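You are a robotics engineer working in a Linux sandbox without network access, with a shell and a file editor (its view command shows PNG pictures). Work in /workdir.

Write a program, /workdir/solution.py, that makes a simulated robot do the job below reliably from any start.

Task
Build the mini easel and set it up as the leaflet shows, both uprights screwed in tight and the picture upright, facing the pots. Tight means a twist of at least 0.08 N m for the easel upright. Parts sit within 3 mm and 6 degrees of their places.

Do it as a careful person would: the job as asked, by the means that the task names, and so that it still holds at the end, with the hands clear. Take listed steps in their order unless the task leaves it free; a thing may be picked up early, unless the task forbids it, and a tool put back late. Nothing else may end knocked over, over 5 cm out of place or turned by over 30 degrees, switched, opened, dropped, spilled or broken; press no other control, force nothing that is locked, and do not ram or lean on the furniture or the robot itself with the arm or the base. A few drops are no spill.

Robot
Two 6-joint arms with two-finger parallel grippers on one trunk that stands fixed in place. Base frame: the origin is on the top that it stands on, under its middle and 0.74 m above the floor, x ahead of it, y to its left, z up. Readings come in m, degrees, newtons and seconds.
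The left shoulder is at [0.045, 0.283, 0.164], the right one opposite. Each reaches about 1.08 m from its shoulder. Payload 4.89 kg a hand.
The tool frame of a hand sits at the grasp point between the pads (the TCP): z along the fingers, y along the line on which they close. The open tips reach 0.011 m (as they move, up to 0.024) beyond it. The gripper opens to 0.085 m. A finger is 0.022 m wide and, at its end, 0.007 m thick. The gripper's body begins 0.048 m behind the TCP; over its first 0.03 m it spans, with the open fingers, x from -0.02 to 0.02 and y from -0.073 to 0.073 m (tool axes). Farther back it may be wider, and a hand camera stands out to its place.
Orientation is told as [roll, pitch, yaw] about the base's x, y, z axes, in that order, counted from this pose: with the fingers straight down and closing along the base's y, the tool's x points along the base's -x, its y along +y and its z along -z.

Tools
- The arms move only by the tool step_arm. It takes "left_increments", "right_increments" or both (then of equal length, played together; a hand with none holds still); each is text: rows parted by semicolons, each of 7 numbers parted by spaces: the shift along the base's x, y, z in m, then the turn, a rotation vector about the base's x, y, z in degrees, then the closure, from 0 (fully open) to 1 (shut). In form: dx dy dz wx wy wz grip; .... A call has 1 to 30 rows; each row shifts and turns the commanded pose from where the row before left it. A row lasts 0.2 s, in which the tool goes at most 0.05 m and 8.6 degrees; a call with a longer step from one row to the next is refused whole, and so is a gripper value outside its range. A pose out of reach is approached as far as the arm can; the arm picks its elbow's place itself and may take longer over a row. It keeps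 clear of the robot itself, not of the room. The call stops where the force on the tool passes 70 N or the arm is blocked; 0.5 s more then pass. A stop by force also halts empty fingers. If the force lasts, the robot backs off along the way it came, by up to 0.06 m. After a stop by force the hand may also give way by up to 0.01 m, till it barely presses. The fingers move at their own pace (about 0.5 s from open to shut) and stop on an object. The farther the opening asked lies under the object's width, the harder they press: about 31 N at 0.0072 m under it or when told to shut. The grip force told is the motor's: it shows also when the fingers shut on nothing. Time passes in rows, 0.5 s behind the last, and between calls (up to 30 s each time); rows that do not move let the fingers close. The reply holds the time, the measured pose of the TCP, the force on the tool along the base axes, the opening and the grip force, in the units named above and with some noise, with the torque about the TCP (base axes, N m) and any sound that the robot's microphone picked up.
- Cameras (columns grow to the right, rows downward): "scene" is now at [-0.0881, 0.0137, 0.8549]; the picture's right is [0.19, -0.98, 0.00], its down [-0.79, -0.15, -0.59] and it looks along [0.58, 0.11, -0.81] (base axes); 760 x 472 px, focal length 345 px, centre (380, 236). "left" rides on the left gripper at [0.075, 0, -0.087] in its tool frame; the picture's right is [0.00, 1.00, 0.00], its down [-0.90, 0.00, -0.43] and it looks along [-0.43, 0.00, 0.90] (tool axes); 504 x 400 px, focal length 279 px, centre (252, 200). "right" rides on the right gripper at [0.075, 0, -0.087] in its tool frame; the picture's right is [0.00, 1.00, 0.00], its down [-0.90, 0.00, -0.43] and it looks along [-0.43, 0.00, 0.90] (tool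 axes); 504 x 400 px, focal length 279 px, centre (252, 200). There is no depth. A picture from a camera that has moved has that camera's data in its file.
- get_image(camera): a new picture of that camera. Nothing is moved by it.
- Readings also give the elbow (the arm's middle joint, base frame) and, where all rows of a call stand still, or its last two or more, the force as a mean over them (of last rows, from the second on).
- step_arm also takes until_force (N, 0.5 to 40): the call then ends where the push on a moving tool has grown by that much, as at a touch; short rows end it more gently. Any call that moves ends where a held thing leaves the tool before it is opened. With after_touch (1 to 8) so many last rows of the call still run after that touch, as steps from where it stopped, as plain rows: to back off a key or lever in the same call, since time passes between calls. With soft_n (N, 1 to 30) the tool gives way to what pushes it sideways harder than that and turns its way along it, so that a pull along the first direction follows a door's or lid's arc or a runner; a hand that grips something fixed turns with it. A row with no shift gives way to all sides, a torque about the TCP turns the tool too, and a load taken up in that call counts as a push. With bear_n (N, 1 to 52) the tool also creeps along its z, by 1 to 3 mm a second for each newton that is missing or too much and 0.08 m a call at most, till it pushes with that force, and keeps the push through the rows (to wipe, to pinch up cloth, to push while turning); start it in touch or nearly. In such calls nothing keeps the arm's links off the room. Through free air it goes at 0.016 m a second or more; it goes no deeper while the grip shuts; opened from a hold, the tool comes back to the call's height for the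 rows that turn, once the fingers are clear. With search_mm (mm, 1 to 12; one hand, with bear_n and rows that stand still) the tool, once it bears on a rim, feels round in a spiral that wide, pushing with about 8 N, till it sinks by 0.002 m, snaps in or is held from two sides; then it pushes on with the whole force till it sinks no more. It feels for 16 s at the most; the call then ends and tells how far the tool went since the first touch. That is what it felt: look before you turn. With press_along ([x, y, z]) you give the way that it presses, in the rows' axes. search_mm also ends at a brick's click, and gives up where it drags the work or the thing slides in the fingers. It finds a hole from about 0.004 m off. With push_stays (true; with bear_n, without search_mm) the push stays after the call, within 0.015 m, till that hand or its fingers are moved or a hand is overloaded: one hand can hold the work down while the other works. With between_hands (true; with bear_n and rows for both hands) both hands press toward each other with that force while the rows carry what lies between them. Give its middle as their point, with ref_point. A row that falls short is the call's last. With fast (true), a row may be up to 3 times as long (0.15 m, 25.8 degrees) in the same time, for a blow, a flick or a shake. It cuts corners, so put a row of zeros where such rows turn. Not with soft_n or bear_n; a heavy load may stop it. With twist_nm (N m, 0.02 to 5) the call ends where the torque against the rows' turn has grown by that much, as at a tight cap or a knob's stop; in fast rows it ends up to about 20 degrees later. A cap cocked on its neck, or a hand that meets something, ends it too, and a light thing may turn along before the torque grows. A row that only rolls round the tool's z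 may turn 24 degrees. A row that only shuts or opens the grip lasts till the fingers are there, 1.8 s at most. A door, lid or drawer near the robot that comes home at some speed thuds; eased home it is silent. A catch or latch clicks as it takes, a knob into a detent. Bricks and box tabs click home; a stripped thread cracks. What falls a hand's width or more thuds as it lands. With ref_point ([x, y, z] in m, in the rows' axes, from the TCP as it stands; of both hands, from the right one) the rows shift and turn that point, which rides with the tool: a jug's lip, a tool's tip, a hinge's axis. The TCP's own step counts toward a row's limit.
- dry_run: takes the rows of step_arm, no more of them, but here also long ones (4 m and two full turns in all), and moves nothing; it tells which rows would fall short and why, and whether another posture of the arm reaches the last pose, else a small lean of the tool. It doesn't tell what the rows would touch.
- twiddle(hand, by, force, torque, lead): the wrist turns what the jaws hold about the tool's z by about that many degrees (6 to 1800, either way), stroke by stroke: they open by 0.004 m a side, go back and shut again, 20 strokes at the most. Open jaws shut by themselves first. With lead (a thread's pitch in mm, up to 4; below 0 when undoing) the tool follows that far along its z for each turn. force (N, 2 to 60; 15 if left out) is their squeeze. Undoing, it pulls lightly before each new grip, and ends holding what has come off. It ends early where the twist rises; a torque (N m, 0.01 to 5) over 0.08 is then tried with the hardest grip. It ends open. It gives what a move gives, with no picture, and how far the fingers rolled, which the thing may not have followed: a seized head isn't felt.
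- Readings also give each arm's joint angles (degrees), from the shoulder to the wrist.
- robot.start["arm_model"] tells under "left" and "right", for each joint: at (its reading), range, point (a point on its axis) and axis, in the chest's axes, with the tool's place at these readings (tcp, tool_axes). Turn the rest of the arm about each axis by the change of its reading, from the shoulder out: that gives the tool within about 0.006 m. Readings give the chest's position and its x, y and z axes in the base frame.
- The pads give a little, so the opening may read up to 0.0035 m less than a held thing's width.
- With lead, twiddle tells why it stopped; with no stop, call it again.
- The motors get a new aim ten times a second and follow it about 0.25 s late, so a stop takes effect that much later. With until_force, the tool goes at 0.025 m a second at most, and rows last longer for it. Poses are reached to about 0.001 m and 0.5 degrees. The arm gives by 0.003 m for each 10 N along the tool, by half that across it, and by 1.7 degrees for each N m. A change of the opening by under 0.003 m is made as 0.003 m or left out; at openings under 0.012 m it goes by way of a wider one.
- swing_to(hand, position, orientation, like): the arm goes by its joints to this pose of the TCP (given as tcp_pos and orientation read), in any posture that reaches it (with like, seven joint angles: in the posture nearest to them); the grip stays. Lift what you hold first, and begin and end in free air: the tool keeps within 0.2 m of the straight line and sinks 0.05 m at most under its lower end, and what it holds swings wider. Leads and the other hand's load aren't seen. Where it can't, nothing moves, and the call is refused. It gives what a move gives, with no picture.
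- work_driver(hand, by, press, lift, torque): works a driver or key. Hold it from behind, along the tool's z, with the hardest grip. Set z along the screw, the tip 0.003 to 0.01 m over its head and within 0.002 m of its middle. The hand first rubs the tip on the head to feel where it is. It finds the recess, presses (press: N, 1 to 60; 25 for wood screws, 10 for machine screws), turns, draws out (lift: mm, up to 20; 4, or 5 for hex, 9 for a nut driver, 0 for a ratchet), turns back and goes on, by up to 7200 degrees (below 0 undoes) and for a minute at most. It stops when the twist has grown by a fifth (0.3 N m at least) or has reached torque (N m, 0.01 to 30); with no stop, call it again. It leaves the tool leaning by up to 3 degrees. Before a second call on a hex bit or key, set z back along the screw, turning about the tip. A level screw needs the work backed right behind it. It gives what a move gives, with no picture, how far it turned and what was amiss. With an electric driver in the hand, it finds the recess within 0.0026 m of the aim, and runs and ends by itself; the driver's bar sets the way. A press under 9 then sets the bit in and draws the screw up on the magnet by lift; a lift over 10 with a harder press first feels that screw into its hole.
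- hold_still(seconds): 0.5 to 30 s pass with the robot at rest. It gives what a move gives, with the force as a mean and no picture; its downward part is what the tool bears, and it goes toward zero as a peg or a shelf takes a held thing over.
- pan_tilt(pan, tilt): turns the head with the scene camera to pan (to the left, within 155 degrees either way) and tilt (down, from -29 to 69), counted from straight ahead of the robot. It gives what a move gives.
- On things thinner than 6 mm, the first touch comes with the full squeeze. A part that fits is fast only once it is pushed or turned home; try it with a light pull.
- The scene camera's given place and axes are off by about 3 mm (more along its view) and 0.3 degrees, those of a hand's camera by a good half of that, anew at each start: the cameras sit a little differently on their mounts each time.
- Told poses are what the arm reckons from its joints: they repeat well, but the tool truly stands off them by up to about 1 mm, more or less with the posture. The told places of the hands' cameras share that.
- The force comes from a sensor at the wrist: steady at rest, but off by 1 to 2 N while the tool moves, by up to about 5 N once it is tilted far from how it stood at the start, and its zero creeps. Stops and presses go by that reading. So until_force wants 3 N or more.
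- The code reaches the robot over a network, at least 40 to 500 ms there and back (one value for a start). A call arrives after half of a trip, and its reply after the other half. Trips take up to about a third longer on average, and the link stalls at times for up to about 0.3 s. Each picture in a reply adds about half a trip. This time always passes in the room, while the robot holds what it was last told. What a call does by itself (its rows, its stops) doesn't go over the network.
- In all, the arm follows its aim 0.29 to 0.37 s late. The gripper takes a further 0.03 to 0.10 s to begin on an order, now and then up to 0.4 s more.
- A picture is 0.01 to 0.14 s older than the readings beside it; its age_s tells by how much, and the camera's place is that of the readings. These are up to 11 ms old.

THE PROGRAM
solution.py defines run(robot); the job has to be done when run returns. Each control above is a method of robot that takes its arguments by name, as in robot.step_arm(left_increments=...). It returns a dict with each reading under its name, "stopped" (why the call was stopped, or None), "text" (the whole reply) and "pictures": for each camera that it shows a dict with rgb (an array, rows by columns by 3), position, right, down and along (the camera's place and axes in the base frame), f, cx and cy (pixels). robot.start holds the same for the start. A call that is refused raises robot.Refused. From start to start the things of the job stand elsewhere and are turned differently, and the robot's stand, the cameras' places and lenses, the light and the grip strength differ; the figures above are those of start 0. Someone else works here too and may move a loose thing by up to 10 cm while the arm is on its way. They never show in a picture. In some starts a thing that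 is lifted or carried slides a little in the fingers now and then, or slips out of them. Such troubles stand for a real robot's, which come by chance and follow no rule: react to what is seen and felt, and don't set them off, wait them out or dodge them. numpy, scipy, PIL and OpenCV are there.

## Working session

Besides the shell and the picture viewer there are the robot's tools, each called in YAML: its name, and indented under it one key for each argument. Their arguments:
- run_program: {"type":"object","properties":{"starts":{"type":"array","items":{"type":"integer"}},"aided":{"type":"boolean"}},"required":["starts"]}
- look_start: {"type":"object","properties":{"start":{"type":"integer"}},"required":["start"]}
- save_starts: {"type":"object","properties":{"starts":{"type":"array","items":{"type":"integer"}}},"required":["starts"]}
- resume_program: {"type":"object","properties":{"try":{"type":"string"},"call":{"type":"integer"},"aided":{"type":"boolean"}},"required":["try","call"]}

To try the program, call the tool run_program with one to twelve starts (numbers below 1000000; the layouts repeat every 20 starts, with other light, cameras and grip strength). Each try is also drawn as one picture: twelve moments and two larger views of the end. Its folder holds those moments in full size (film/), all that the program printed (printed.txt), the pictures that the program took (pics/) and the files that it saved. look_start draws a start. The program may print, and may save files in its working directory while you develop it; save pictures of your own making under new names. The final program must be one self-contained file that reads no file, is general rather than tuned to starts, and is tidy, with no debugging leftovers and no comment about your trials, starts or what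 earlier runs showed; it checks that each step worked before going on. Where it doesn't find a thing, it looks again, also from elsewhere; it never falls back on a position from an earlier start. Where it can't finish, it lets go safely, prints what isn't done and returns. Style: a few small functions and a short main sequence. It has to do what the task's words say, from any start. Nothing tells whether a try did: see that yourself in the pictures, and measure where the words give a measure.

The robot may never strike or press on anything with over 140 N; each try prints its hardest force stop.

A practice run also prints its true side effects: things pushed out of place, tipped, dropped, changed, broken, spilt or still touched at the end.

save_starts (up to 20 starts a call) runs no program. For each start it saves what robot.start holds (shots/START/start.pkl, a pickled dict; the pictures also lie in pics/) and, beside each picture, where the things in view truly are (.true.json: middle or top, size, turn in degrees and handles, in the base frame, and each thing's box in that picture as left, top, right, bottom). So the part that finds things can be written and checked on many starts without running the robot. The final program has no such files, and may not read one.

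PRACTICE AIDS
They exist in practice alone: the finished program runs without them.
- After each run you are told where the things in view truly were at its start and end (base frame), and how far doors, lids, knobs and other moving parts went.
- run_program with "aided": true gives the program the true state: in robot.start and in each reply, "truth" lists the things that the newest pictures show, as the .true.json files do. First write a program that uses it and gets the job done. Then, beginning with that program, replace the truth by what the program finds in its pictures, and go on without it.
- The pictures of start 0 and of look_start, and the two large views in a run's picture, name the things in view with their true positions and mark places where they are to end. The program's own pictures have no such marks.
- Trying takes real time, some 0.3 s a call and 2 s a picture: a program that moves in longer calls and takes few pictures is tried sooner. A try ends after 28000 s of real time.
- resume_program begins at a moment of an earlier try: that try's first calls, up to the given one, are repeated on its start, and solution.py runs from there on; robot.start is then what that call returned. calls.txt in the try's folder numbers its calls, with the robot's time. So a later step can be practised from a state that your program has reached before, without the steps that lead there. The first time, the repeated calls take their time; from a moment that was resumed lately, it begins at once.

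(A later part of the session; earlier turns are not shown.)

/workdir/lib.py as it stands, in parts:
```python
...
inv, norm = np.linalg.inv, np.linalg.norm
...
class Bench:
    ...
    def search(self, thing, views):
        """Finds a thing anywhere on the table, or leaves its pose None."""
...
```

run_program:
  starts: [20,21,22,23,25,26,27,28,29,30,33,38]
  aided: true

```text
start 20: the program ran to its end; ended at 854 s after 316 calls; force stops 0; side effects: none; picture: runs/020_start20/film.png
truly, at the start (base frame, m): easel base middle [0.508, 0.068, 0.013], turned -1.0 degrees; spacer collar middle [0.568, -0.069, 0.018], turned 71.0 degrees; spacer collar middle [0.506, -0.41, 0.012], turned 162.0 degrees; canvas ledge middle [0.506, -0.183, 0.035], turned 177.0 degrees; posy study canvas middle [0.432, 0.369, 0.074], turned 96.0 degrees; canvas clamp middle [0.606, 0.249, 0.015], turned -1.0 degrees; arched crest rail middle [0.574, 0.381, 0.037], turned -174.0 degrees; rinsing beaker middle [0.51, 0.458, 0.037], turned 96.0 degrees; paint tub middle [0.319, 0.494, 0.023], turned -36.0 degrees; easel upright middle [0.5, -0.297, 0.025], turned 87.0 degrees; easel upright middle [0.503, -0.249, 0.025], turned 87.0 degrees; mini easel leaflet middle [0.202, 0.144, 0.133], turned 96.0 degrees; upright rest board middle [0.505, -0.196, 0.013], turned 87.0 degrees; canvas rest board middle [0.539, 0.381, 0.013], turned 96.0 degrees
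truly, at the end (base frame, m): easel base middle [0.508, 0.071, 0.013], turned 0.0 degrees; spacer collar middle [0.454, 0.116, 0.038], turned 87.0 degrees; canvas ledge middle [0.509, 0.107, 0.066], turned 0.0 degrees; posy study canvas middle [0.508, 0.098, 0.137], turned -1.0 degrees; canvas clamp middle [0.508, 0.104, 0.204], turned 0.0 degrees; arched crest rail middle [0.509, 0.116, 0.252], turned 180.0 degrees; rinsing beaker middle [0.433, 0.03, 0.044], turned 127.0 degrees; paint tub middle [0.584, 0.03, 0.039], turned -38.0 degrees; easel upright middle [0.453, 0.116, 0.134], turned 134.0 degrees; canvas rest board middle [0.539, 0.381, 0.013], turned 96.0 degrees; upright rest board middle [0.506, -0.196, 0.013], turned 87.0 degrees; mini easel leaflet middle [0.195, 0.139, 0.133], turned 96.0 degrees
slide_leaflet: the leaflet has moved
The easel is built.
calls 316 time 853.7 cpu 46

start 21: the program ran to its end; ended at 1051 s after 368 calls; force stops 0; side effects: none; picture: runs/020_start21/film.png
truly, at the start (base frame, m): easel base middle [0.507, -0.022, 0.013], turned 88.0 degrees; spacer collar middle [0.58, -0.237, 0.021], turned 103.0 degrees; spacer collar middle [0.494, -0.23, 0.021], turned -144.0 degrees; canvas ledge middle [0.484, -0.332, 0.035], turned -177.0 degrees; posy study canvas middle [0.407, 0.24, 0.074], turned 90.0 degrees; canvas clamp middle [0.389, 0.055, 0.009], turned -90.0 degrees; arched crest rail middle [0.55, 0.237, 0.037], turned 180.0 degrees; rinsing beaker middle [0.495, 0.32, 0.037], turned 90.0 degrees; paint tub middle [0.483, 0.405, 0.023], turned -168.0 degrees; easel upright middle [0.491, -0.446, 0.025], turned 93.0 degrees; easel upright middle [0.488, -0.398, 0.025], turned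 93.0 degrees; canvas rest board middle [0.515, 0.24, 0.013], turned 90.0 degrees; upright rest board middle [0.485, -0.345, 0.013], turned 93.0 degrees
truly, at the end (base frame, m): easel base middle [0.5, -0.019, 0.013], turned 86.0 degrees; spacer collar middle [0.451, -0.071, 0.038], turned 41.0 degrees; spacer collar middle [0.459, 0.039, 0.038], turned 169.0 degrees; canvas ledge middle [0.464, -0.017, 0.066], turned 85.0 degrees; posy study canvas middle [0.473, -0.017, 0.137], turned 86.0 degrees; canvas clamp middle [0.466, -0.017, 0.204], turned 86.0 degrees; arched crest rail middle [0.455, -0.016, 0.252], turned 86.0 degrees; rinsing beaker middle [0.533, -0.098, 0.044], turned -38.0 degrees; paint tub middle [0.545, 0.053, 0.039], turned 32.0 degrees; easel upright middle [0.451, -0.07, 0.134], turned 120.0 degrees; easel upright middle [0.459, 0.039, 0.134], turned 119.0 degrees; upright rest board middle [0.485, -0.345, 0.013], turned 93.0 degrees; canvas rest board middle [0.515, 0.24, 0.013], turned 90.0 degrees
install: the ledge slipped out of the fingers
install: the ledge slipped out of the fingers
install: the beaker slipped out of the fingers
install: the beaker slipped out of the fingers
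The easel is built.
calls 368 time 1050.8 cpu 58

start 22: the program ran to its end; ended at 1112 s after 440 calls; force stops 0; side effects: none; picture: runs/020_start22/film.png
truly, at the start (base frame, m): easel base middle [0.512, -0.011, 0.013], turned 100.0 degrees; spacer collar middle [0.444, -0.495, 0.012], turned 30.0 degrees; spacer collar middle [0.374, -0.108, 0.012], turned 96.0 degrees; canvas ledge middle [0.511, -0.277, 0.035], turned -179.0 degrees; posy study canvas middle [0.403, 0.279, 0.074], turned 96.0 degrees; canvas clamp middle [0.554, 0.207, 0.023], turned 6.0 degrees; arched crest rail middle [0.546, 0.29, 0.037], turned -174.0 degrees; rinsing beaker middle [0.483, 0.367, 0.037], turned 96.0 degrees; paint tub middle [0.659, 0.366, 0.029], turned -131.0 degrees; easel upright middle [0.513, -0.391, 0.025], turned 91.0 degrees; easel upright middle [0.512, -0.343, 0.025], turned 91.0 degrees; canvas rest board middle [0.511, 0.29, 0.013], turned 96.0 degrees; upright rest board middle [0.511, -0.29, 0.013], turned 91.0 degrees; mini easel leaflet middle [0.191, -0.06, 0.133], turned 98.0 degrees
truly, at the end (base frame, m): easel base middle [0.51, -0.011, 0.013], turned 99.0 degrees; spacer collar middle [0.475, -0.073, 0.038], turned 22.0 degrees; spacer collar middle [0.457, 0.035, 0.038], turned -149.0 degrees; canvas ledge middle [0.474, -0.018, 0.066], turned 99.0 degrees; posy study canvas middle [0.485, -0.014, 0.137], turned 99.0 degrees; canvas clamp middle [0.478, -0.017, 0.204], turned 100.0 degrees; arched crest rail middle [0.466, -0.018, 0.252], turned 99.0 degrees; rinsing beaker middle [0.563, -0.079, 0.044], turned -66.0 degrees; paint tub middle [0.539, 0.069, 0.039], turned 90.0 degrees; easel upright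 middle [0.475, -0.073, 0.134], turned 112.0 degrees; easel upright middle [0.457, 0.036, 0.134], turned 110.0 degrees; upright rest board middle [0.511, -0.289, 0.013], turned 91.0 degrees; canvas rest board middle [0.511, 0.29, 0.013], turned 96.0 degrees
slide_leaflet: the leaflet has moved
install: the ledge slipped out of the fingers
install: the canvas does not go home
install: the fingers missed the crest
install: the crest slipped out of the fingers
slide_leaflet: the leaflet has moved
slide_leaflet: the leaflet has moved
slide_leaflet: the leaflet has moved
slide_leaflet: the leaflet has moved
slide_leaflet: the leaflet has moved
The easel is built.
calls 440 time 1111.7 cpu 63

start 23: the program ran to its end; ended at 894 s after 322 calls; force stops 0; side effects: none; picture: runs/020_start23/film.png
truly, at the start (base frame, m): easel base middle [0.449, -0.059, 0.013], turned 99.0 degrees; spacer collar middle [0.599, -0.145, 0.012], turned -151.0 degrees; spacer collar middle [0.417, -0.23, 0.021], turned 166.0 degrees; canvas ledge middle [0.515, -0.327, 0.035], turned -180.0 degrees; posy study canvas middle [0.407, 0.24, 0.074], turned 90.0 degrees; canvas clamp middle [0.657, 0.048, 0.009], turned 81.0 degrees; arched crest rail middle [0.55, 0.237, 0.037], turned -180.0 degrees; rinsing beaker middle [0.466, 0.304, 0.037], turned 63.0 degrees; paint tub middle [0.569, 0.329, 0.032], turned 96.0 degrees; easel upright middle [0.516, -0.441, 0.025], turned 90.0 degrees; easel upright middle [0.516, -0.393, 0.025], turned 90.0 degrees; canvas rest board middle [0.515, 0.24, 0.013], turned 90.0 degrees; upright rest board middle [0.515, -0.34, 0.013], turned 90.0 degrees; mini easel leaflet middle [0.215, -0.05, 0.133], turned 90.0 degrees
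truly, at the end (base frame, m): easel base middle [0.442, -0.058, 0.013], turned 97.0 degrees; spacer collar middle [0.403, -0.118, 0.038], turned -98.0 degrees; spacer collar middle [0.39, -0.008, 0.038], turned -167.0 degrees; canvas ledge middle [0.406, -0.062, 0.066], turned 97.0 degrees; posy study canvas middle [0.415, -0.062, 0.137], turned 96.0 degrees; canvas clamp middle [0.408, -0.062, 0.204], turned 97.0 degrees; arched crest rail middle [0.397, -0.064, 0.252], turned 97.0 degrees; rinsing beaker middle [0.491, -0.127, 0.044], turned -83.0 degrees; paint tub middle [0.473, 0.022, 0.039], turned -33.0 degrees; easel upright middle [0.403, -0.118, 0.134], turned 102.0 degrees; easel upright middle [0.39, -0.009, 0.134], turned 115.0 degrees; upright rest board middle [0.515, -0.34, 0.013], turned 90.0 degrees; canvas rest board middle [0.515, 0.24, 0.013], turned 90.0 degrees
install: the ledge slipped out of the fingers
The easel is built.
calls 322 time 893.9 cpu 45

start 25: the program ran to its end; ended at 1022 s after 333 calls; force stops 0; side effects: none; picture: runs/020_start25/film.png
truly, at the start (base frame, m): easel base middle [0.498, -0.08, 0.013], turned 91.0 degrees; spacer collar middle [0.626, -0.073, 0.012], turned -154.0 degrees; spacer collar middle [0.591, -0.269, 0.021], turned -72.0 degrees; canvas ledge middle [0.525, -0.384, 0.035], turned -171.0 degrees; posy study canvas middle [0.376, 0.209, 0.074], turned 82.0 degrees; canvas clamp middle [0.506, 0.104, 0.023], turned -8.0 degrees; arched crest rail middle [0.517, 0.187, 0.037], turned 172.0 degrees; rinsing beaker middle [0.518, 0.277, 0.037], turned 172.0 degrees; paint tub middle [0.648, 0.394, 0.023], turned -11.0 degrees; easel upright middle [0.543, -0.497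, 0.025], turned 99.0 degrees; easel upright middle [0.535, -0.449, 0.025], turned 99.0 degrees; canvas rest board middle [0.483, 0.195, 0.013], turned 82.0 degrees; upright rest board middle [0.527, -0.397, 0.013], turned 99.0 degrees; mini easel leaflet middle [0.208, -0.068, 0.133], turned 92.0 degrees
truly, at the end (base frame, m): easel base middle [0.495, -0.076, 0.013], turned 89.0 degrees; spacer collar middle [0.451, -0.02, 0.038], turned -9.0 degrees; spacer collar middle [0.45, -0.13, 0.038], turned -148.0 degrees; canvas ledge middle [0.46, -0.075, 0.066], turned 89.0 degrees; posy study canvas middle [0.47, -0.076, 0.137], turned 89.0 degrees; canvas clamp middle [0.462, -0.075, 0.204], turned 89.0 degrees; arched crest rail middle [0.45, -0.074, 0.252], turned 89.0 degrees; rinsing beaker middle [0.534, -0.152, 0.044], turned -5.0 degrees; paint tub middle [0.537, -0.001, 0.039], turned -160.0 degrees; easel upright middle [0.449, -0.13, 0.134], turned 111.0 degrees; easel upright middle [0.451, -0.02, 0.134], turned 129.0 degrees; upright rest board middle [0.527, -0.397, 0.013], turned 99.0 degrees; canvas rest board middle [0.483, 0.195, 0.013], turned 82.0 degrees
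install: the collar 2 has moved
install: the ledge slipped out of the fingers
The easel is built.
calls 333 time 1022.1 cpu 48

start 26: the program ran to its end; ended at 1034 s after 437 calls; force stops 0; side effects: study easel leaflet is still touched; picture: runs/020_start26/film.png
truly, at the start (base frame, m): easel base middle [0.444, -0.048, 0.013], turned 92.0 degrees; spacer collar middle [0.409, -0.498, 0.012], turned -92.0 degrees; spacer collar middle [0.579, -0.011, 0.012], turned 6.0 degrees; canvas ledge middle [0.465, -0.327, 0.035], turned 180.0 degrees; posy study canvas middle [0.379, 0.256, 0.074], turned 88.0 degrees; canvas clamp middle [0.525, 0.131, 0.02], turned -176.0 degrees; arched crest rail middle [0.521, 0.248, 0.037], turned 178.0 degrees; rinsing beaker middle [0.435, 0.328, 0.037], turned -1.0 degrees; paint tub middle [0.235, 0.318, 0.023], turned -4.0 degrees; easel upright middle [0.465, -0.442, 0.025], turned 90.0 degrees; easel upright middle [0.465, -0.394, 0.025], turned 90.0 degrees; upright rest board middle [0.465, -0.34, 0.013], turned 90.0 degrees; canvas rest board middle [0.487, 0.252, 0.013], turned 88.0 degrees
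truly, at the end (base frame, m): easel base middle [0.439, -0.048, 0.013], turned 90.0 degrees; spacer collar middle [0.394, -0.103, 0.038], turned -128.0 degrees; spacer collar middle [0.394, 0.007, 0.038], turned 112.0 degrees; canvas ledge middle [0.404, -0.048, 0.066], turned 90.0 degrees; posy study canvas middle [0.412, -0.049, 0.137], turned 90.0 degrees; canvas clamp middle [0.406, -0.049, 0.204], turned 90.0 degrees; arched crest rail middle [0.394, -0.048, 0.252], turned 91.0 degrees; rinsing beaker middle [0.48, -0.122, 0.044], turned 180.0 degrees; paint tub middle [0.479, 0.027, 0.039], turned -3.0 degrees; easel upright middle [0.394, -0.103, 0.134], turned 101.0 degrees; easel upright middle [0.394, 0.007, 0.134], turned 100.0 degrees; upright rest board middle [0.465, -0.34, 0.013], turned 90.0 degrees; canvas rest board middle [0.487, 0.252, 0.013], turned 88.0 degrees
slide_leaflet: the leaflet has moved
install: the upright 1 does not find its socket
install: the left arm did not get there (None)
The easel is built.
calls 437 time 1033.5 cpu 74

start 27: the program ran to its end; ended at 1131 s after 392 calls; force stops 0; side effects: none; picture: runs/020_start27/film.png
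truly, at the start (base frame, m): easel base middle [0.512, -0.018, 0.013], turned 95.0 degrees; spacer collar middle [0.371, -0.095, 0.012], turned 155.0 degrees; spacer collar middle [0.653, 0.009, 0.012], turned 105.0 degrees; canvas ledge middle [0.519, -0.283, 0.035], turned -174.0 degrees; posy study canvas middle [0.429, 0.301, 0.074], turned 88.0 degrees; canvas clamp middle [0.655, 0.442, 0.012], turned 31.0 degrees; arched crest rail middle [0.572, 0.293, 0.037], turned 178.0 degrees; rinsing beaker middle [0.519, 0.378, 0.037], turned 88.0 degrees; paint tub middle [0.671, 0.123, 0.023], turned -1.0 degrees; easel upright middle [0.53, -0.397, 0.025], turned 96.0 degrees; easel upright middle [0.526, -0.349, 0.025], turned 96.0 degrees; canvas rest board middle [0.537, 0.297, 0.013], turned 88.0 degrees; upright rest board middle [0.52, -0.296, 0.013], turned 96.0 degrees; mini easel leaflet middle [0.208, -0.032, 0.133], turned 93.0 degrees
truly, at the end (base frame, m): easel base middle [0.506, -0.018, 0.013], turned 94.0 degrees; spacer collar middle [0.465, -0.076, 0.038], turned -169.0 degrees; spacer collar middle [0.458, 0.033, 0.038], turned -79.0 degrees; canvas ledge middle [0.47, -0.02, 0.066], turned 93.0 degrees; posy study canvas middle [0.48, -0.021, 0.137], turned 93.0 degrees; canvas clamp middle [0.472, -0.021, 0.204], turned 93.0 degrees; arched crest rail middle [0.462, -0.022, 0.252], turned 93.0 degrees; rinsing beaker middle [0.551, -0.091, 0.044], turned -72.0 degrees; paint tub middle [0.464, 0.133, 0.023], turned -149.0 degrees; easel upright middle [0.458, 0.034, 0.134], turned 108.0 degrees; easel upright middle [0.464, -0.076, 0.134], turned 116.0 degrees; canvas rest board middle [0.537, 0.297, 0.013], turned 88.0 degrees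; upright rest board middle [0.52, -0.296, 0.013], turned 96.0 degrees
install: the collar 2 cannot be built in as it is held
install: the collar 2 does not go home
install: the tub slipped out of the fingers
install: no grasp of the tub has room
install: no grasp of the tub has room
install: no grasp of the tub has room
install: no grasp of the tub has room
install: no grasp of the tub has room
install: no grasp of the tub has room
Gave up, because no grasp of the tub has room. Not in place: tub.
calls 392 time 1131.0 cpu 73

start 28: the program ran to its end; ended at 802 s after 305 calls; force stops 0; side effects: none; picture: runs/020_start28/film.png
truly, at the start (base frame, m): easel base middle [0.495, -0.1, 0.013], turned 90.0 degrees; spacer collar middle [0.464, -0.284, 0.021], turned 2.0 degrees; spacer collar middle [0.636, -0.087, 0.012], turned -36.0 degrees; canvas ledge middle [0.511, -0.383, 0.035], turned 173.0 degrees; posy study canvas middle [0.407, 0.19, 0.074], turned 90.0 degrees; canvas clamp middle [0.596, 0.093, 0.023], turned 21.0 degrees; arched crest rail middle [0.55, 0.187, 0.037], turned 180.0 degrees; rinsing beaker middle [0.525, 0.276, 0.037], turned -95.0 degrees; paint tub middle [0.49, 0.361, 0.023], turned 27.0 degrees; easel upright middle [0.499, -0.496, 0.025], turned 83.0 degrees; easel upright middle [0.504, -0.448, 0.025], turned 83.0 degrees; canvas rest board middle [0.515, 0.19, 0.013], turned 90.0 degrees; upright rest board middle [0.51, -0.395, 0.013], turned 83.0 degrees; mini easel leaflet middle [0.215, -0.106, 0.133], turned 93.0 degrees
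truly, at the end (base frame, m): easel base middle [0.492, -0.1, 0.013], turned 90.0 degrees; spacer collar middle [0.447, -0.045, 0.038], turned 37.0 degrees; spacer collar middle [0.447, -0.155, 0.038], turned 27.0 degrees; canvas ledge middle [0.456, -0.1, 0.066], turned 89.0 degrees; posy study canvas middle [0.466, -0.101, 0.137], turned 89.0 degrees; canvas clamp middle [0.459, -0.1, 0.204], turned 89.0 degrees; arched crest rail middle [0.551, 0.049, 0.014], turned -180.0 degrees; rinsing beaker middle [0.525, 0.276, 0.037], turned -95.0 degrees; paint tub middle [0.49, 0.361, 0.023], turned 27.0 degrees; easel upright middle [0.447, -0.155, 0.134], turned 106.0 degrees; easel upright middle [0.447, -0.045, 0.134], turned 111.0 degrees; upright rest board middle [0.51, -0.395, 0.013], turned 83.0 degrees; canvas rest board middle [0.515, 0.19, 0.013], turned 90.0 degrees
install: the crest slipped out of the fingers
install: the crest is not where it was
install: the crest is not where it was
install: the crest is not where it was
install: the crest is not where it was
install: the crest is not where it was
install: the crest is not where it was
slide_leaflet: the leaflet has moved
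Gave up, because the crest is not where it was. Not in place: crest, beaker, tub.
calls 305 time 802.0 cpu 47

start 29: the program ran to its end; ended at 884 s after 326 calls; force stops 0; side effects: none; picture: runs/020_start29/film.png
truly, at the start (base frame, m): easel base middle [0.475, -0.022, 0.013], turned -88.0 degrees; spacer collar middle [0.589, -0.497, 0.012], turned 136.0 degrees; spacer collar middle [0.634, -0.101, 0.012], turned -50.0 degrees; canvas ledge middle [0.516, -0.282, 0.035], turned 177.0 degrees; posy study canvas middle [0.407, 0.29, 0.074], turned 90.0 degrees; canvas clamp middle [0.642, 0.208, 0.018], turned -1.0 degrees; arched crest rail middle [0.55, 0.287, 0.037], turned 180.0 degrees; rinsing beaker middle [0.462, 0.386, 0.037], turned -175.0 degrees; paint tub middle [0.602, 0.091, 0.023], turned 149.0 degrees; easel upright middle [0.51, -0.396, 0.025], turned 87.0 degrees; easel upright middle [0.513, -0.349, 0.025], turned 87.0 degrees; upright rest board middle [0.515, -0.295, 0.013], turned 87.0 degrees; canvas rest board middle [0.515, 0.29, 0.013], turned 90.0 degrees; mini easel leaflet middle [0.236, 0.003, 0.133], turned 85.0 degrees
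truly, at the end (base frame, m): easel base middle [0.477, -0.021, 0.013], turned -88.0 degrees; canvas ledge middle [0.513, -0.021, 0.066], turned -88.0 degrees; posy study canvas middle [0.503, -0.021, 0.137], turned -88.0 degrees; canvas clamp middle [0.51, -0.02, 0.204], turned -88.0 degrees; arched crest rail middle [0.522, -0.021, 0.252], turned 92.0 degrees; rinsing beaker middle [0.434, 0.052, 0.044], turned 175.0 degrees; paint tub middle [0.44, -0.098, 0.039], turned -89.0 degrees; easel upright middle [0.524, -0.075, 0.134], turned 105.0 degrees; canvas rest board middle [0.515, 0.29, 0.013], turned 90.0 degrees; upright rest board middle [0.515, -0.295, 0.013], turned 87.0 degrees
install: the right arm did not get there (stopped in row 10 (right hand): the arm was blocked (forearm on something outside); the commanded pose is now the measured one)
install: the collar 2 has moved in the fingers
install: the canvas is not where it was
The easel is built.
calls 326 time 883.9 cpu 59

start 30: the program ran to its end; ended at 730 s after 272 calls; force stops 0; side effects: none; picture: runs/020_start30/film.png
truly, at the start (base frame, m): easel base middle [0.554, -0.033, 0.013], turned 66.0 degrees; spacer collar middle [0.358, -0.215, 0.017], turned 179.0 degrees; spacer collar middle [0.576, -0.259, 0.021], turned -75.0 degrees; canvas ledge middle [0.515, -0.327, 0.035], turned 180.0 degrees; posy study canvas middle [0.386, 0.25, 0.074], turned 94.0 degrees; canvas clamp middle [0.59, 0.416, 0.011], turned -120.0 degrees; arched crest rail middle [0.529, 0.258, 0.037], turned -176.0 degrees; rinsing beaker middle [0.469, 0.319, 0.037], turned -60.0 degrees; paint tub middle [0.396, 0.388, 0.028], turned -80.0 degrees; easel upright middle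 [0.515, -0.442, 0.025], turned 90.0 degrees; easel upright middle [0.515, -0.394, 0.025], turned 90.0 degrees; canvas rest board middle [0.494, 0.258, 0.013], turned 94.0 degrees; upright rest board middle [0.515, -0.34, 0.013], turned 90.0 degrees
truly, at the end (base frame, m): easel base middle [0.547, -0.032, 0.013], turned 65.0 degrees; spacer collar middle [0.483, -0.063, 0.038], turned 87.0 degrees; spacer collar middle [0.529, 0.036, 0.038], turned 103.0 degrees; canvas ledge middle [0.513, -0.016, 0.066], turned 65.0 degrees; posy study canvas middle [0.386, 0.25, 0.074], turned 94.0 degrees; canvas clamp middle [0.59, 0.416, 0.011], turned -120.0 degrees; arched crest rail middle [0.529, 0.258, 0.037], turned -176.0 degrees; rinsing beaker middle [0.469, 0.319, 0.037], turned -60.0 degrees; paint tub middle [0.396, 0.388, 0.028], turned -80.0 degrees; easel upright middle [0.483, -0.063, 0.134], turned 109.0 degrees; easel upright middle [0.529, 0.037, 0.134], turned 127.0 degrees; upright rest board middle [0.515, -0.34, 0.013], turned 90.0 degrees; canvas rest board middle [0.494, 0.258, 0.013], turned 94.0 degrees
install: the canvas is not where it was
install: the canvas is not where it was
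install: the canvas is not where it was
install: the canvas is not where it was
install: the canvas is not where it was
install: the canvas is not where it was
install: the canvas is not where it was
Gave up, because the canvas is not where it was. Not in place: canvas, clamp, crest, beaker, tub.
calls 272 time 730.2 cpu 40

start 33: the program ran to its end; ended at 858 s after 290 calls; force stops 0; side effects: none; picture: runs/020_start33/film.png
truly, at the start (base frame, m): easel base middle [0.452, 0.034, 0.013], turned -99.0 degrees; spacer collar middle [0.621, 0.019, 0.012], turned 158.0 degrees; spacer collar middle [0.386, -0.208, 0.021], turned 76.0 degrees; canvas ledge middle [0.523, -0.283, 0.035], turned -169.0 degrees; posy study canvas middle [0.383, 0.313, 0.074], turned 94.0 degrees; canvas clamp middle [0.516, 0.505, 0.009], turned -77.0 degrees; arched crest rail middle [0.526, 0.32, 0.037], turned -176.0 degrees; rinsing beaker middle [0.447, 0.385, 0.037], turned -89.0 degrees; paint tub middle [0.592, 0.096, 0.023], turned -120.0 degrees; easel upright middle [0.546, -0.395, 0.025], turned 101.0 degrees; easel upright middle [0.537, -0.348, 0.025], turned 101.0 degrees; canvas rest board middle [0.491, 0.321, 0.013], turned 94.0 degrees; upright rest board middle [0.526, -0.296, 0.013], turned 101.0 degrees
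truly, at the end (base frame, m): easel base middle [0.456, 0.034, 0.013], turned -100.0 degrees; spacer collar middle [0.491, -0.028, 0.038], turned -23.0 degrees; canvas ledge middle [0.491, 0.029, 0.066], turned -100.0 degrees; posy study canvas middle [0.482, 0.029, 0.137], turned -100.0 degrees; canvas clamp middle [0.489, 0.028, 0.204], turned -100.0 degrees; arched crest rail middle [0.5, 0.026, 0.252], turned 80.0 degrees; rinsing beaker middle [0.43, 0.116, 0.044], turned -145.0 degrees; paint tub middle [0.403, -0.032, 0.039], turned -29.0 degrees; easel upright middle [0.491, -0.027, 0.134], turned 99.0 degrees; easel upright middle [0.51, 0.081, 0.134], turned 129.0 degrees; upright rest board middle [0.526, -0.296, 0.013], turned 101.0 degrees; canvas rest board middle [0.491, 0.321, 0.013], turned 94.0 degrees
The easel is built.
calls 290 time 857.8 cpu 43

start 38: the program ran to its end; ended at 925 s after 343 calls; force stops 0; side effects: none; picture: runs/020_start38/film.png
truly, at the start (base frame, m): easel base middle [0.475, -0.111, 0.013], turned 33.0 degrees; spacer collar middle [0.676, -0.157, 0.012], turned -144.0 degrees; spacer collar middle [0.364, -0.288, 0.021], turned 43.0 degrees; canvas ledge middle [0.493, -0.376, 0.035], turned -179.0 degrees; posy study canvas middle [0.42, 0.193, 0.074], turned 91.0 degrees; canvas clamp middle [0.644, 0.08, 0.016], turned -163.0 degrees; arched crest rail middle [0.563, 0.192, 0.037], turned -179.0 degrees; rinsing beaker middle [0.477, 0.262, 0.037], turned 74.0 degrees; paint tub middle [0.456, 0.409, 0.023], turned 20.0 degrees; easel upright middle [0.495, -0.491, 0.025], turned 91.0 degrees; easel upright middle [0.495, -0.443, 0.025], turned 91.0 degrees; canvas rest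 board middle [0.528, 0.194, 0.013], turned 91.0 degrees; upright rest board middle [0.493, -0.389, 0.013], turned 91.0 degrees
truly, at the end (base frame, m): easel base middle [0.474, -0.109, 0.013], turned 32.0 degrees; spacer collar middle [0.403, -0.1, 0.038], turned -142.0 degrees; spacer collar middle [0.496, -0.041, 0.038], turned 91.0 degrees; canvas ledge middle [0.454, -0.079, 0.066], turned 32.0 degrees; posy study canvas middle [0.46, -0.087, 0.137], turned 32.0 degrees; canvas clamp middle [0.457, -0.08, 0.204], turned 32.0 degrees; arched crest rail middle [0.451, -0.071, 0.252], turned -148.0 degrees; rinsing beaker middle [0.433, -0.182, 0.044], turned 166.0 degrees; paint tub middle [0.559, -0.103, 0.039], turned 127.0 degrees; easel upright middle [0.404, -0.1, 0.134], turned 113.0 degrees; easel upright middle [0.497, -0.041, 0.134], turned 126.0 degrees; upright rest board middle [0.494, -0.389, 0.013], turned 91.0 degrees; canvas rest board middle [0.528, 0.194, 0.013], turned 91.0 degrees
slide_leaflet: the leaflet has moved
install: the ledge cannot be built in as it is held
install: the beaker is not where it was
The easel is built.
calls 343 time 924.6 cpu 49
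```

```bash
cd /workdir; for s in 21 22 23 25 27 28; do echo "== $s"; grep -n -B3 "TROUBLE.*slipped" runs/020_start$s/log.txt | grep -v -e ' pic ' | sed -e 's/  */ /g' -e 's/\[ /[/g' | cut -d- -f2- | cut -c1-250; done
```

```text
== 21
167 583.0 step r fingers<take<close_in<fetch 1 [481.7 -309.2 65.6] [0. -0.3 3.4] F [0.2 -0.5 -0.3] op 6.8 
168 585.4 step r line<fetch<build 7 [481.5 -308.9 135.8] [0.1 0.1 3.4] F [-0.2 -0.6 -2.4] op 6.8 
169 589.7 step r aim<build_in 23 [447.8 -138.4 329.6] [-0.1 -0.2 -41.8] F [0. -0.5 -1.1] op 0.0 heard: thud | STOP stopped in row 15 (right hand): the held thing left the tool
277:169 589.7 TROUBLE the ledge slipped out of the fingers
-
182 613.2 step r fingers<take<close_in<fetch 1 [461.2 -164.8 47.2] [0. 0.1 8.8] F [0.1 -0.6 -0.1] op 6.8 
183 615.5 step r line<fetch<build 7 [460.9 -165. 116.7] [0. 0.1 8.8] F [0. -0.7 -2.3] op 6.8 
184 618.3 step r aim<build_in 30 [557.1 -264.8 154.2] [18.5 17.6 -2.3] F [-0.5 -1.1 0.1] op 0.0 STOP stopped in row 6 (right hand): the held thing left the tool;
310:184 618.3 TROUBLE the ledge slipped out of the fingers
-
292 876.7 step l fingers<take<close_in<fetch 1 [493.3 321.1 57.7] [-0.2 -14.8 -0.1] F [-0.1 -0.2 2.5] op 44.1 
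293 879.0 step l line<fetch<build 7 [493.3 320.7 126.5] [-0.2 -14.7 -0.1] F [0.4 -0.5 -0.6] op 44.1 
294 881.1 step l aim<build_in 27 [500.7 276.8 138.5] [-0.1 -14.7 -33. ] F [0.7 0.1 -0.2] op 0.0 STOP stopped in row 6 (left hand): the held thing left the tool; 
484:294 881.1 TROUBLE the beaker slipped out of the fingers
-
307 905.2 step l fingers<take<close_in<fetch 1 [497. 300.2 57. ] [0.2 -14.8 0.3] F [0.2 -0.2 2.7] op 43.7 
308 907.5 step l line<fetch<build 7 [497.2 300.3 126.7] [0.1 -14.8 0.3] F [0.5 -0.3 -0.8] op 43.7 
309 910.1 step l aim<build_in 27 [506.7 239.2 145. ] [-0.1 -14.7 -48.8] F [1.2 -0.1 0.3] op 0.0 STOP stopped in row 8 (left hand): the held thing left the tool; 
509:309 910.1 TROUBLE the beaker slipped out of the fingers
== 22
179 579.5 step r fingers<take<close_in<fetch 1 [510.5 -251.8 66. ] [0. 0.3 1.5] F [-0.7 0.4 0.9] op 6.8 
180 581.8 step r line<fetch<build 7 [510.2 -251.5 135.7] [0. 0.4 1.6] F [-0.5 1.1 -1.5] op 6.8 
181 585.7 step r aim<build_in 17 [390.9 -19.3 341.8] [-0.2 -0.1 -78.9] F [0. 0.5 0.6] op 0.0 heard: thud | STOP stopped in row 17 (right hand): the held thing left the tool
302:181 585.7 TROUBLE the ledge slipped out of the fingers
-
321 890.0 step l fingers<take<close_in<fetch 1 [579. 292.8 54.5] [0.4 19.9 6.2] F [-0.1 -0.3 1.7] op 28.1 
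322 892.1 step l line<fetch<build 7 [579.4 293.1 124.1] [0.4 19.9 6.2] F [0.1 -0.2 -0.2] op 28.1 
323 893.6 step l aim<build_in 22 [579. 293.5 221.5] [0.4 19.7 6.2] F [-0.2 0.2 1.6] op 0.0 STOP stopped in row 4 (left hand): the held thing left the tool; 
524:323 893.6 TROUBLE the crest slipped out of the fingers
== 23
168 563.7 step r fingers<take<close_in<fetch 1 [516.2 -303.9 65.2] [0.2 0.1 -0.1] F [0.1 -0.4 1. ] op 6.8 
169 565.9 step r line<fetch<build 7 [515.4 -303.9 135.5] [0.3 0.1 -0.1] F [1.1 -0.4 -0.9] op 6.8 
170 569.5 step r aim<build_in 20 [426.9 -192.7 304.2] [0.1 0. -38.2] F [0.5 0.3 0.6] op 0.0 heard: thud | STOP stopped in row 13 (right hand): the held thing left the tool
279:170 569.5 TROUBLE the ledge slipped out of the fingers
== 25
177 639.5 step r close_in<fetch<build 9 {'until_force': 6} [522. -360.9 66.3] [0.3 0.2 8.9] F [-0.3 0.1 0.2] op 24.5 
178 641.3 step r fingers<take<close_in<fetch 1 [521.9 -360.8 66.5] [-0.1 0.3 8.9] F [-0.8 -0.4 1. ] op 6.8 
179 643.6 step r line<fetch<build 7 [521.8 -360.8 135.7] [-0.2 0.3 8.9] F [-0.3 -0.1 -0.4] op 0.0 STOP stopped in row 7 (right hand): the held thing left the tool;
292:179 643.6 TROUBLE the ledge slipped out of the fingers
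== 27
342 1012.8 fit measure_easel base ['342_left'] 0.80 0.99 (506.0 -18.3 -0.5) y93.6 l0.0 moved [0.5 -0. 0.1 -0. -0. -0.1] err [0. -0.3 -0.5] 
342 1012.8 fit measure_easel base ['342_left'] 0.81 0.99 (506.0 -18.2 -0.4) y93.6 l0.0 moved [-0. 0.1 0.1 -0. -0. -0. ] err [0. -0.2 -0.4] 
343 1016.0 step l aim<build_in 30 [469.6 187.2 177. ] [-0.1 -22.5 -86.9] F [-1.4 -0.5 1. ] op 0.0 heard: thud | STOP stopped in row 8 (left hand): the held thing left the tool; 
552:343 1016.0 TROUBLE the tub slipped out of the fingers
== 28
237 688.2 step l fingers<take<close_in<fetch 1 [575.1 185.3 51.2] [-0.2 0.2 -0.1] F [0.2 -0.9 -0.3] op 28.1 
238 690.3 step l line<fetch<build 7 [574.8 185.3 120.8] [-0.1 0.2 -0.1] F [0.6 0. -1.7] op 28.1 
239 692.8 step l aim<build_in 15 [597.8 18.8 232.1] [0. 0. -48.2] F [1. 0.5 -1.2] op 0.0 STOP stopped in row 9 (left hand): the held thing left the tool; 
380:239 692.8 TROUBLE the crest slipped out of the fingers
```

```bash
cd /workdir && for s in 20 21 22 23 25 26 27 28 29 30 33 38; do echo "== $s"; grep "fit measure_hold" runs/020_start$s/log.txt | awk '{print}' | python3 -c "
import sys,re,numpy as np
out=[]
for l in sys.stdin:
    m=re.search(r'measure_hold (\w+( \d)?) .*?\] (\S+) .*moved \[(.*?)\]',l); v=np.array(m[4].split(),float)
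    if m[1]=='ledge' or np.abs(v[:3]).max()>1.5 or np.abs(v[3:]).max()>1.5: out.append('%s@%s s%s %.1fmm %.1fd'%(m[1],l.split()[0],m[3],np.linalg.norm(v[:3]),np.linalg.norm(v[3:])))
print('; '.join(out))"; done
```

```text
== 20
upright 1@59 s1.00 2.6mm 0.1d; collar 2@156 s0.99 1.7mm 1.8d; ledge@181 s0.97 1.5mm 0.4d; ledge@181 s0.98 0.5mm 0.0d; ledge@183 s0.99 0.2mm 0.1d
== 21
ledge@200 s0.98 0.9mm 0.2d; ledge@200 s0.98 0.0mm 0.0d; ledge@202 s0.99 0.2mm 0.1d; canvas@224 s0.81 5.5mm 2.3d; canvas@224 s0.84 2.5mm 0.6d; crest@273 s0.82 1.9mm 0.1d
== 22
collar 1@133 s0.98 3.1mm 1.2d; collar 2@158 s0.74 5.8mm 1.6d; collar 2@158 s0.91 2.3mm 0.4d; ledge@198 s0.98 1.6mm 0.2d; ledge@198 s0.98 0.2mm 0.1d; ledge@200 s0.96 0.5mm 0.4d; canvas@264 s0.94 6.2mm 1.9d; canvas@264 s0.98 3.5mm 1.2d; clamp@287 s0.99 3.4mm 0.3d; crest@339 s0.97 0.2mm 4.3d
== 23
upright 1@52 s0.98 2.3mm 0.3d; collar 2@148 s0.90 2.5mm 0.4d; ledge@186 s0.97 0.9mm 0.3d; ledge@186 s0.97 0.1mm 0.1d; ledge@188 s0.96 0.2mm 0.0d; canvas@210 s0.93 2.8mm 0.1d; canvas@210 s0.93 2.6mm 1.0d
== 25
collar 2@158 s1.00 2.1mm 1.0d; ledge@195 s0.94 1.0mm 0.3d; ledge@195 s0.94 0.2mm 0.1d; ledge@197 s0.97 0.6mm 0.1d
== 26
upright 1@69 s0.96 1.8mm 0.3d; upright 1@176 s1.00 5.2mm 1.3d; ledge@295 s0.95 1.0mm 0.2d; ledge@295 s0.94 0.3mm 0.1d; ledge@297 s0.94 0.7mm 0.0d; beaker@389 s1.00 2.6mm 0.3d
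== 27
collar 1@119 s0.99 3.9mm 2.6d; collar 2@163 s0.67 5.7mm 2.1d; collar 2@204 s0.74 3.1mm 2.2d; ledge@228 s0.99 1.4mm 0.2d; ledge@228 s0.98 0.2mm 0.1d; ledge@230 s0.99 0.2mm 0.1d
== 28
upright 2@83 s0.97 2.8mm 1.2d; collar 2@149 s0.99 0.7mm 4.0d; ledge@170 s0.97 0.5mm 0.3d; ledge@170 s0.99 0.1mm 0.1d; ledge@172 s1.00 0.1mm 0.1d
== 29
collar 1@123 s0.99 2.0mm 1.1d; ledge@191 s0.98 1.0mm 0.5d; ledge@191 s1.00 0.1mm 0.0d; ledge@193 s0.96 0.4mm 0.4d
== 30
collar 2@174 s0.95 2.2mm 1.9d; collar 2@174 s0.91 1.4mm 3.1d; ledge@197 s1.00 1.1mm 0.4d; ledge@197 s0.99 0.0mm 0.0d; ledge@199 s0.98 0.2mm 0.1d
== 33
ledge@161 s0.97 1.2mm 0.2d; ledge@161 s0.97 0.1mm 0.1d; ledge@163 s0.97 0.4mm 0.1d
== 38
ledge@198 s0.99 0.5mm 0.4d; ledge@198 s0.99 0.0mm 0.1d; ledge@200 s1.00 0.4mm 0.1d; beaker@299 s0.97 1.6mm 0.0d
```

View /workdir/runs/020_start28/film.png

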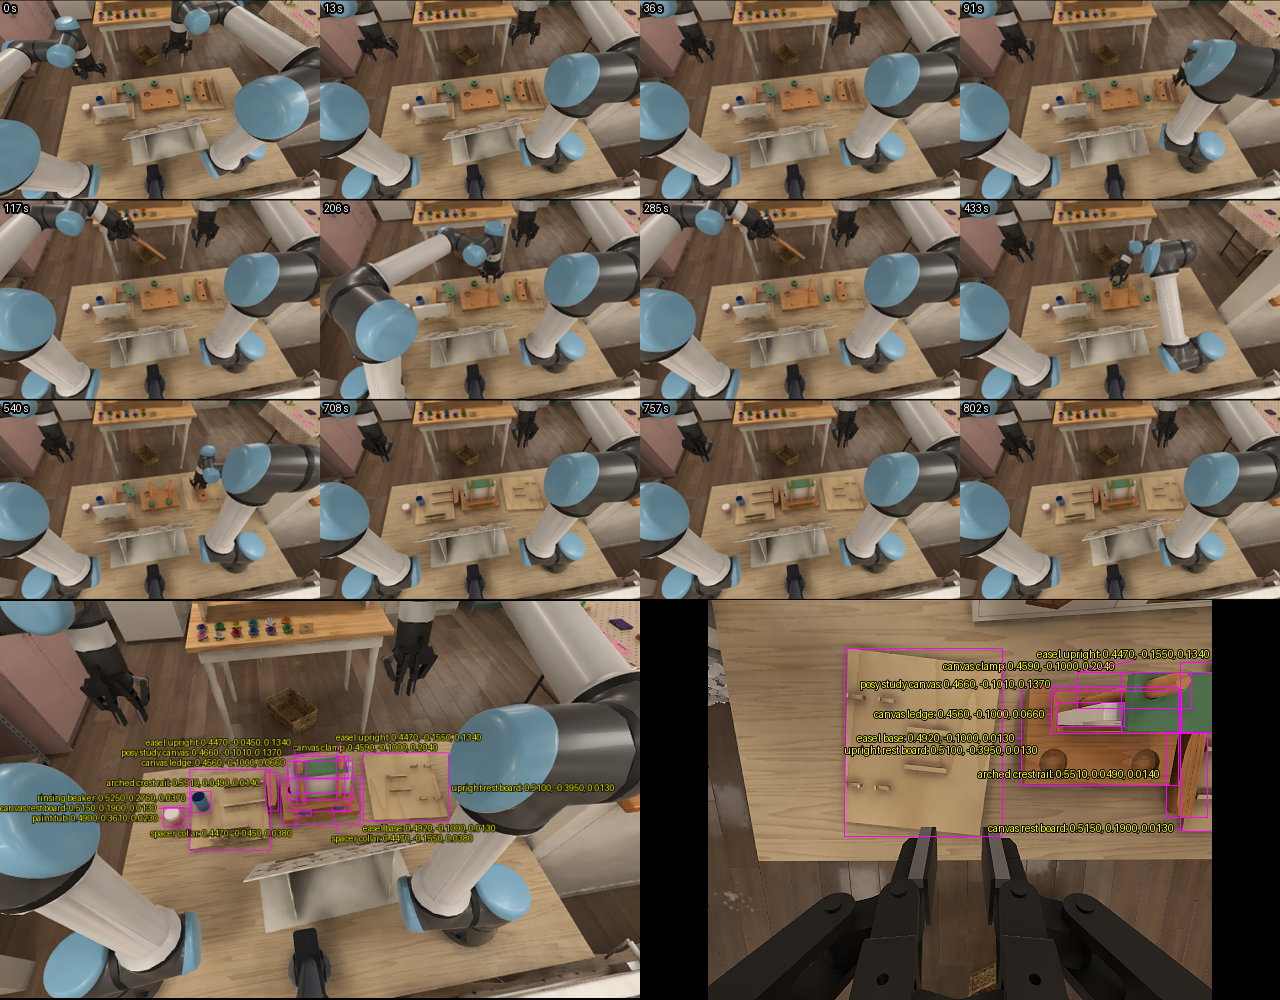

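```bash
cd /workdir && cat ov.py; grep -h "refine canvas" runs/020_start30/log.txt | head -8 | cut -c1-170; for s in 20 21 22 23 25 26 27 28 29 33 38; do grep -h "refine canvas" runs/020_start$s/log.txt | tail -1 | cut -c1-170; done; grep -h "fit close_in leaflet" runs/020_start*/log.txt | cut -c1-150 | awk 'NR%2==0'
```

```text
"""ov.py run:n[:name] ...  overlays of the last fit made at call n"""
import sys
from dv2 import *
def world(poses):
    P=make_parts(); P['leaflet']=make_leaflet()
    for k,t in P.items(): t.pose=poses.get(k)
    return P
def rundir(r): return r if '/' in r else glob.glob('runs/%03d_start%s'%(int(r.split('.')[0]),r.split('.')[1]))[0]
def view_of(r,key,views,mounts,cover=False):
    d=views[key]; arms=[FakeArm('left'),FakeArm('right')]
    for a,t,o,m in zip(arms,d['tools'],d['openings'],mounts): a.pose,a.opening,a.mount=t,o,m
    arm={'left':arms[0],'right':arms[1]}.get(key.split('_')[1])
    files=[f for f in sorted(glob.glob(r+'/pics/*.png'),key=lambda f:int(f.split('/')[-1].split('_')[0])) if not f.split('/')[-1].startswith('000_')]
    files=files[len(files)-len(views):]; f=files[list(views).index(key)]; assert f.endswith(key.split('_')[1]+'.png'),(f,key)
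    v=View(pic(f),arms,arm,d['tone']); v.key=r.split('start')[1]+' '+key; v.info=d; return v
def crop(view,things,th,size=300):
    px=view.project(apply(th.pose,th.corners))[0].clip(0,view.free.shape[::-1]); c=(px.min(0)+px.max(0))/2; h=(px.max(0)-px.min(0)).max()/2+25
    sc=max(1,min(8,round(size/h)))
    im=draw(view,things,sc,True,True,[th]); im=np.pad(im,((1500,1500),(1500,1500),(0,0))); x,y=(c*sc+1500).astype(int); k=int(h*sc)
    im=cv2.resize(im[y-k:y+k,x-k:x+k],(2*size,2*size),interpolation=cv2.INTER_AREA); cv2.putText(im,view.key+' '+th.name,(5,18),0,0.6,(0,255,255),1); return im
if __name__=='__main__':
    L=[]; zoom='-z' in sys.argv; every='-a' in sys.argv
    for a in [a for a in sys.argv[1:] if a[0]!='-']:
        r,n,*name=a.split(':'); r=rundir(r); ev,views=pickle.load(open(r+'/events.pkl','rb'))
        es=[e for e in ev if e['n']==int(n) and (not name or name[0] in e['name'])]
        e=es[-1] if es else dict(views=[k for k in views if int(k.split('_')[0])==int(n)],name=None,mounts=[SAME,SAME])
        P=world(e['poses'] if es else views[e['views'][0]]['poses'])
        for k in e['views'][-3:]:
            v=view_of(r,k,views,e['mounts']); T=list(P.values())
            L.append(crop(v,T,P[e['name']],250) if zoom else draw(v,T,1.5 if 'scene' not in k else 1,True,True,None if every or not es else [P[e['name']]]))
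    grid(L,min(len(L),3 if zoom else 2))
  1    0.0   refine canvas ['001_scene'] 0.96 1.40 (388.3 248.6 9.2) y94.9 l4.1 mark 0.50 err [-2.1 -2.7  0. ]
  6    6.5   refine canvas ['004_left', '005_right', '006_scene'] 0.82 1.82 (387.5 250.8 6.0) y94.2 l0.0 mark 1.00 err [ 1.5  0.8 -3. ]
213  648.3   refine canvas ['211_left', '213_left'] 0.65 1.65 (386.2 249.4 8.2) y94.2 l0.0 mark 1.00 err [ 0.2 -0.6 -0.8]
213  648.3   refine canvas ['211_left', '213_left'] 0.65 1.65 (386.2 249.4 8.2) y94.1 l0.0 mark 1.00 err [ 0.2 -0.6 -0.8]
217  651.1   refine canvas ['215_left', '216_right', '217_scene'] 0.83 1.83 (386.2 250.3 6.8) y94.1 l0.0 mark 1.00 err [ 0.2  0.3 -2.2]
221  657.8   refine canvas ['219_left', '221_left'] 0.66 1.66 (386.4 249.3 8.4) y94.2 l0.0 mark 1.00 err [ 0.4 -0.7 -0.6]
221  657.8   refine canvas ['219_left', '221_left'] 0.65 1.65 (386.4 249.3 8.4) y94.2 l0.0 mark 1.00 err [ 0.4 -0.7 -0.6]
225  660.6   refine canvas ['223_left', '224_right', '225_scene'] 0.84 1.84 (385.9 249.9 6.3) y94.2 l0.0 mark 1.00 err [-0.1 -0.1 -2.7]
197  612.5   refine canvas ['195_left', '197_left'] 0.78 1.78 (432.5 368.0 8.0) y96.2 l0.0 mark 1.00 err [ 0.5 -1.  -1. ]
216  692.4   refine canvas ['214_left', '216_left'] 0.83 1.83 (407.7 240.2 7.9) y89.9 l0.0 mark 1.00 err [ 0.7  0.2 -1.1]
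214  667.0   refine canvas ['212_left', '214_left'] 0.81 1.81 (403.7 278.2 8.2) y95.8 l0.0 mark 1.00 err [ 0.7 -0.8 -0.8]
202  636.7   refine canvas ['200_left', '202_left'] 0.80 1.80 (406.7 240.0 8.2) y90.1 l0.0 mark 1.00 err [-0.3  0.  -0.8]
211  718.3   refine canvas ['209_left', '211_left'] 0.81 1.81 (376.4 210.2 8.4) y82.3 l0.0 mark 1.00 err [ 0.4  1.2 -0.6]
311  786.4   refine canvas ['309_left', '311_left'] 0.76 1.76 (378.9 255.2 8.1) y88.4 l0.0 mark 1.00 err [-0.1 -0.8 -0.9]
244  795.6   refine canvas ['242_left', '244_left'] 0.76 1.76 (429.1 301.0 8.3) y88.2 l0.0 mark 1.00 err [ 0.1  0.  -0.7]
186  586.2   refine canvas ['184_left', '186_left'] 0.73 1.73 (407.6 188.3 8.3) y90.2 l0.0 mark 1.00 err [ 0.6 -1.7 -0.7]
215  650.6   refine canvas ['213_left', '215_left'] 0.75 1.75 (407.2 288.4 8.1) y89.7 l0.0 mark 1.00 err [ 0.2 -1.6 -0.9]
177  593.0   refine canvas ['175_left', '177_left'] 0.92 1.92 (383.7 313.7 8.7) y94.1 l0.0 mark 1.00 err [ 0.7  0.7 -0.3]
214  656.4   refine canvas ['212_left', '214_left'] 0.72 1.72 (421.1 191.8 8.4) y91.2 l0.0 mark 1.00 err [ 1.1 -1.2 -0.6]
  9   17.8   fit close_in leaflet ['009_left'] 0.58 0.00 (203.6 147.5 0.0) y95.8 l0.0 moved [-0.2  2.1  0.  -0.   0.  -0. ] err [ 1.6  3.5 -1.6] 
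 16   28.0   fit close_in leaflet ['016_left'] 0.63 0.00 (203.4 143.8 0.1) y95.8 l0.0 moved [-0. -0.  0. -0.  0. -0.] err [ 1.5 -0.1 -1.6] 
309  836.7   fit close_in leaflet ['309_left'] 0.61 0.00 (200.7 0.5 -0.1) y89.9 l0.2 moved [-0.   1.1  0.   0.   0.  -0. ] err [ 3.3  0.5 -1.8] 
  9   21.7   fit close_in leaflet ['009_left'] 0.63 0.00 (205.7 -95.6 0.0) y96.4 l0.0 moved [ 0.  -0.2  0.  -0.   0.  -0. ] err [ 4.7  0.4 -1.6] 
361 1031.5   fit close_in leaflet ['361_left'] 0.68 0.00 (201.5 0.3 0.4) y89.9 l0.2 moved [ 0.1  0.5  0.  -0.  -0.  -0. ] err [ 4.2 -0.5 -1.3] 
  9   20.6   fit close_in leaflet ['009_left'] 0.60 0.00 (191.6 -63.7 -0.0) y97.6 l0.0 moved [-0.   0.1  0.   0.  -0.  -0. ] err [ 0.6 -3.7 -1.7] 
 16   33.6   fit close_in leaflet ['016_left'] 0.63 0.00 (191.6 -62.9 -0.0) y97.6 l0.0 moved [ 0. -0.  0.  0. -0. -0.] err [ 0.6 -2.9 -1.7] 
398 1042.2   fit close_in leaflet ['398_left'] 0.58 0.00 (199.8 0.1 -0.0) y90.3 l0.1 moved [0.  0.3 0.  0.  0.  0. ] err [ 2.8 -3.1 -1.7] 
405 1053.0   fit close_in leaflet ['405_left'] 0.57 0.00 (199.9 4.2 -0.0) y90.3 l0.1 moved [ 0.   2.4  0.   0.  -0.   0. ] err [ 3.   1.  -1.7] 
412 1063.8   fit close_in leaflet ['412_left'] 0.59 0.00 (200.0 1.7 -0.0) y90.3 l0.1 moved [ 0.   1.6  0.   0.  -0.   0. ] err [ 3.1 -1.5 -1.7] 
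419 1074.6   fit close_in leaflet ['419_left'] 0.57 0.00 (200.0 0.4 0.0) y90.3 l0.1 moved [-0.   0.4  0.   0.   0.  -0. ] err [ 3.1 -2.8 -1.7] 
426 1085.3   fit close_in leaflet ['426_left'] 0.59 0.00 (199.9 3.0 0.0) y90.3 l0.1 moved [ 0.   0.3  0.   0.  -0.   0. ] err [ 2.9 -0.3 -1.7] 
433 1095.3   fit close_in leaflet ['433_left'] 0.62 0.00 (200.0 0.7 0.0) y90.3 l0.1 moved [ 0.   0.5  0.   0.  -0.  -0. ] err [ 3.  -2.6 -1.7] 
  9   19.8   fit close_in leaflet ['009_left'] 0.85 0.00 (214.8 -48.3 0.1) y90.3 l0.0 moved [-0.  -0.2  0.  -0.   0.   0. ] err [-0.1  1.7 -1.6] 
315  877.7   fit close_in leaflet ['315_left'] 0.86 0.00 (211.7 1.1 -0.5) y90.5 l0.2 moved [-0.  -0.1  0.  -0.   0.  -0. ] err [ 2.2  3.1 -2.2] 
  9   22.1   fit close_in leaflet ['009_left'] 0.65 0.00 (213.7 -68.4 0.0) y91.4 l0.0 moved [ 0.  -0.3  0.  -0.   0.  -0. ] err [ 5.7 -0.4 -1.6] 
326 1002.6   fit close_in leaflet ['326_left'] 0.95 0.00 (206.6 0.0 0.6) y89.8 l0.4 moved [-0.1 -0.2  0.1  0.   0.   0. ] err [ 2.4  0.3 -1.1] 
 29   64.0   fit close_in leaflet ['029_left'] 0.54 0.00 (173.4 -74.3 0.0) y93.9 l0.0 moved [ 0.  -0.8 -0.  -0.   0.   0.1] err [-1.6  0.7 -1.7] 
 36   76.5   fit close_in leaflet ['036_left'] 0.65 0.00 (174.1 -76.0 0.1) y93.3 l0.0 moved [ 0.1 -1.7  0.  -0.  -0.  -0. ] err [-0.9 -1.  -1.6] 
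430 1016.4   fit close_in leaflet ['430_left'] 0.76 0.00 (198.3 -4.3 0.1) y90.2 l0.0 moved [-0.1 -2.9  0.  -0.   0.  -0.1] err [ 0.4 -5.3 -1.6] 
  9   18.5   fit close_in leaflet ['009_left'] 0.75 0.00 (215.4 -108.6 0.1) y93.8 l0.0 moved [-0. -0.  0. -0.  0. -0.] err [ 0.4 -2.6 -1.6] 
291  773.4   fit close_in leaflet ['291_left'] 0.58 0.00 (214.1 1.5 0.2) y90.3 l0.1 moved [-0.  0.  0. -0.  0.  0.] err [ 3.2 -2.2 -1.5] 
298  784.1   fit close_in leaflet ['298_left'] 0.68 0.00 (214.1 1.5 0.2) y90.2 l0.1 moved [ 0.1  0.   0.  -0.  -0.   0. ] err [ 3.1 -2.2 -1.5] 
  9   18.6   fit close_in leaflet ['009_left'] 0.60 0.00 (194.1 -66.8 -0.0) y99.6 l0.0 moved [ 0.  0. -0.  0. -0.  0.] err [ 5.1 -2.8 -1.7] 
265  712.9   fit close_in leaflet ['265_left'] 0.70 0.00 (198.7 1.8 -0.2) y90.2 l0.4 moved [-0.1  0.3  0.1 -0.   0.  -0. ] err [ 2.5 -0.7 -1.8] 
  9   17.0   fit close_in leaflet ['009_left'] 0.46 0.00 (216.7 -96.2 0.0) y94.1 l0.0 moved [ 0.  -1.1  0.  -0.   0.  -0. ] err [ 1.7 -2.2 -1.7] 
 16   29.1   fit close_in leaflet ['016_left'] 0.64 0.00 (221.4 -93.5 0.0) y92.1 l0.0 moved [ 0.  -0.8  0.  -0.   0.  -0. ] err [ 6.4  0.5 -1.7] 
336  907.0   fit close_in leaflet ['336_left'] 0.65 0.00 (214.5 1.6 -0.1) y90.3 l0.1 moved [-0.  -0.1  0.  -0.  -0.   0. ] err [ 4.5  1.8 -1.7] 
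```

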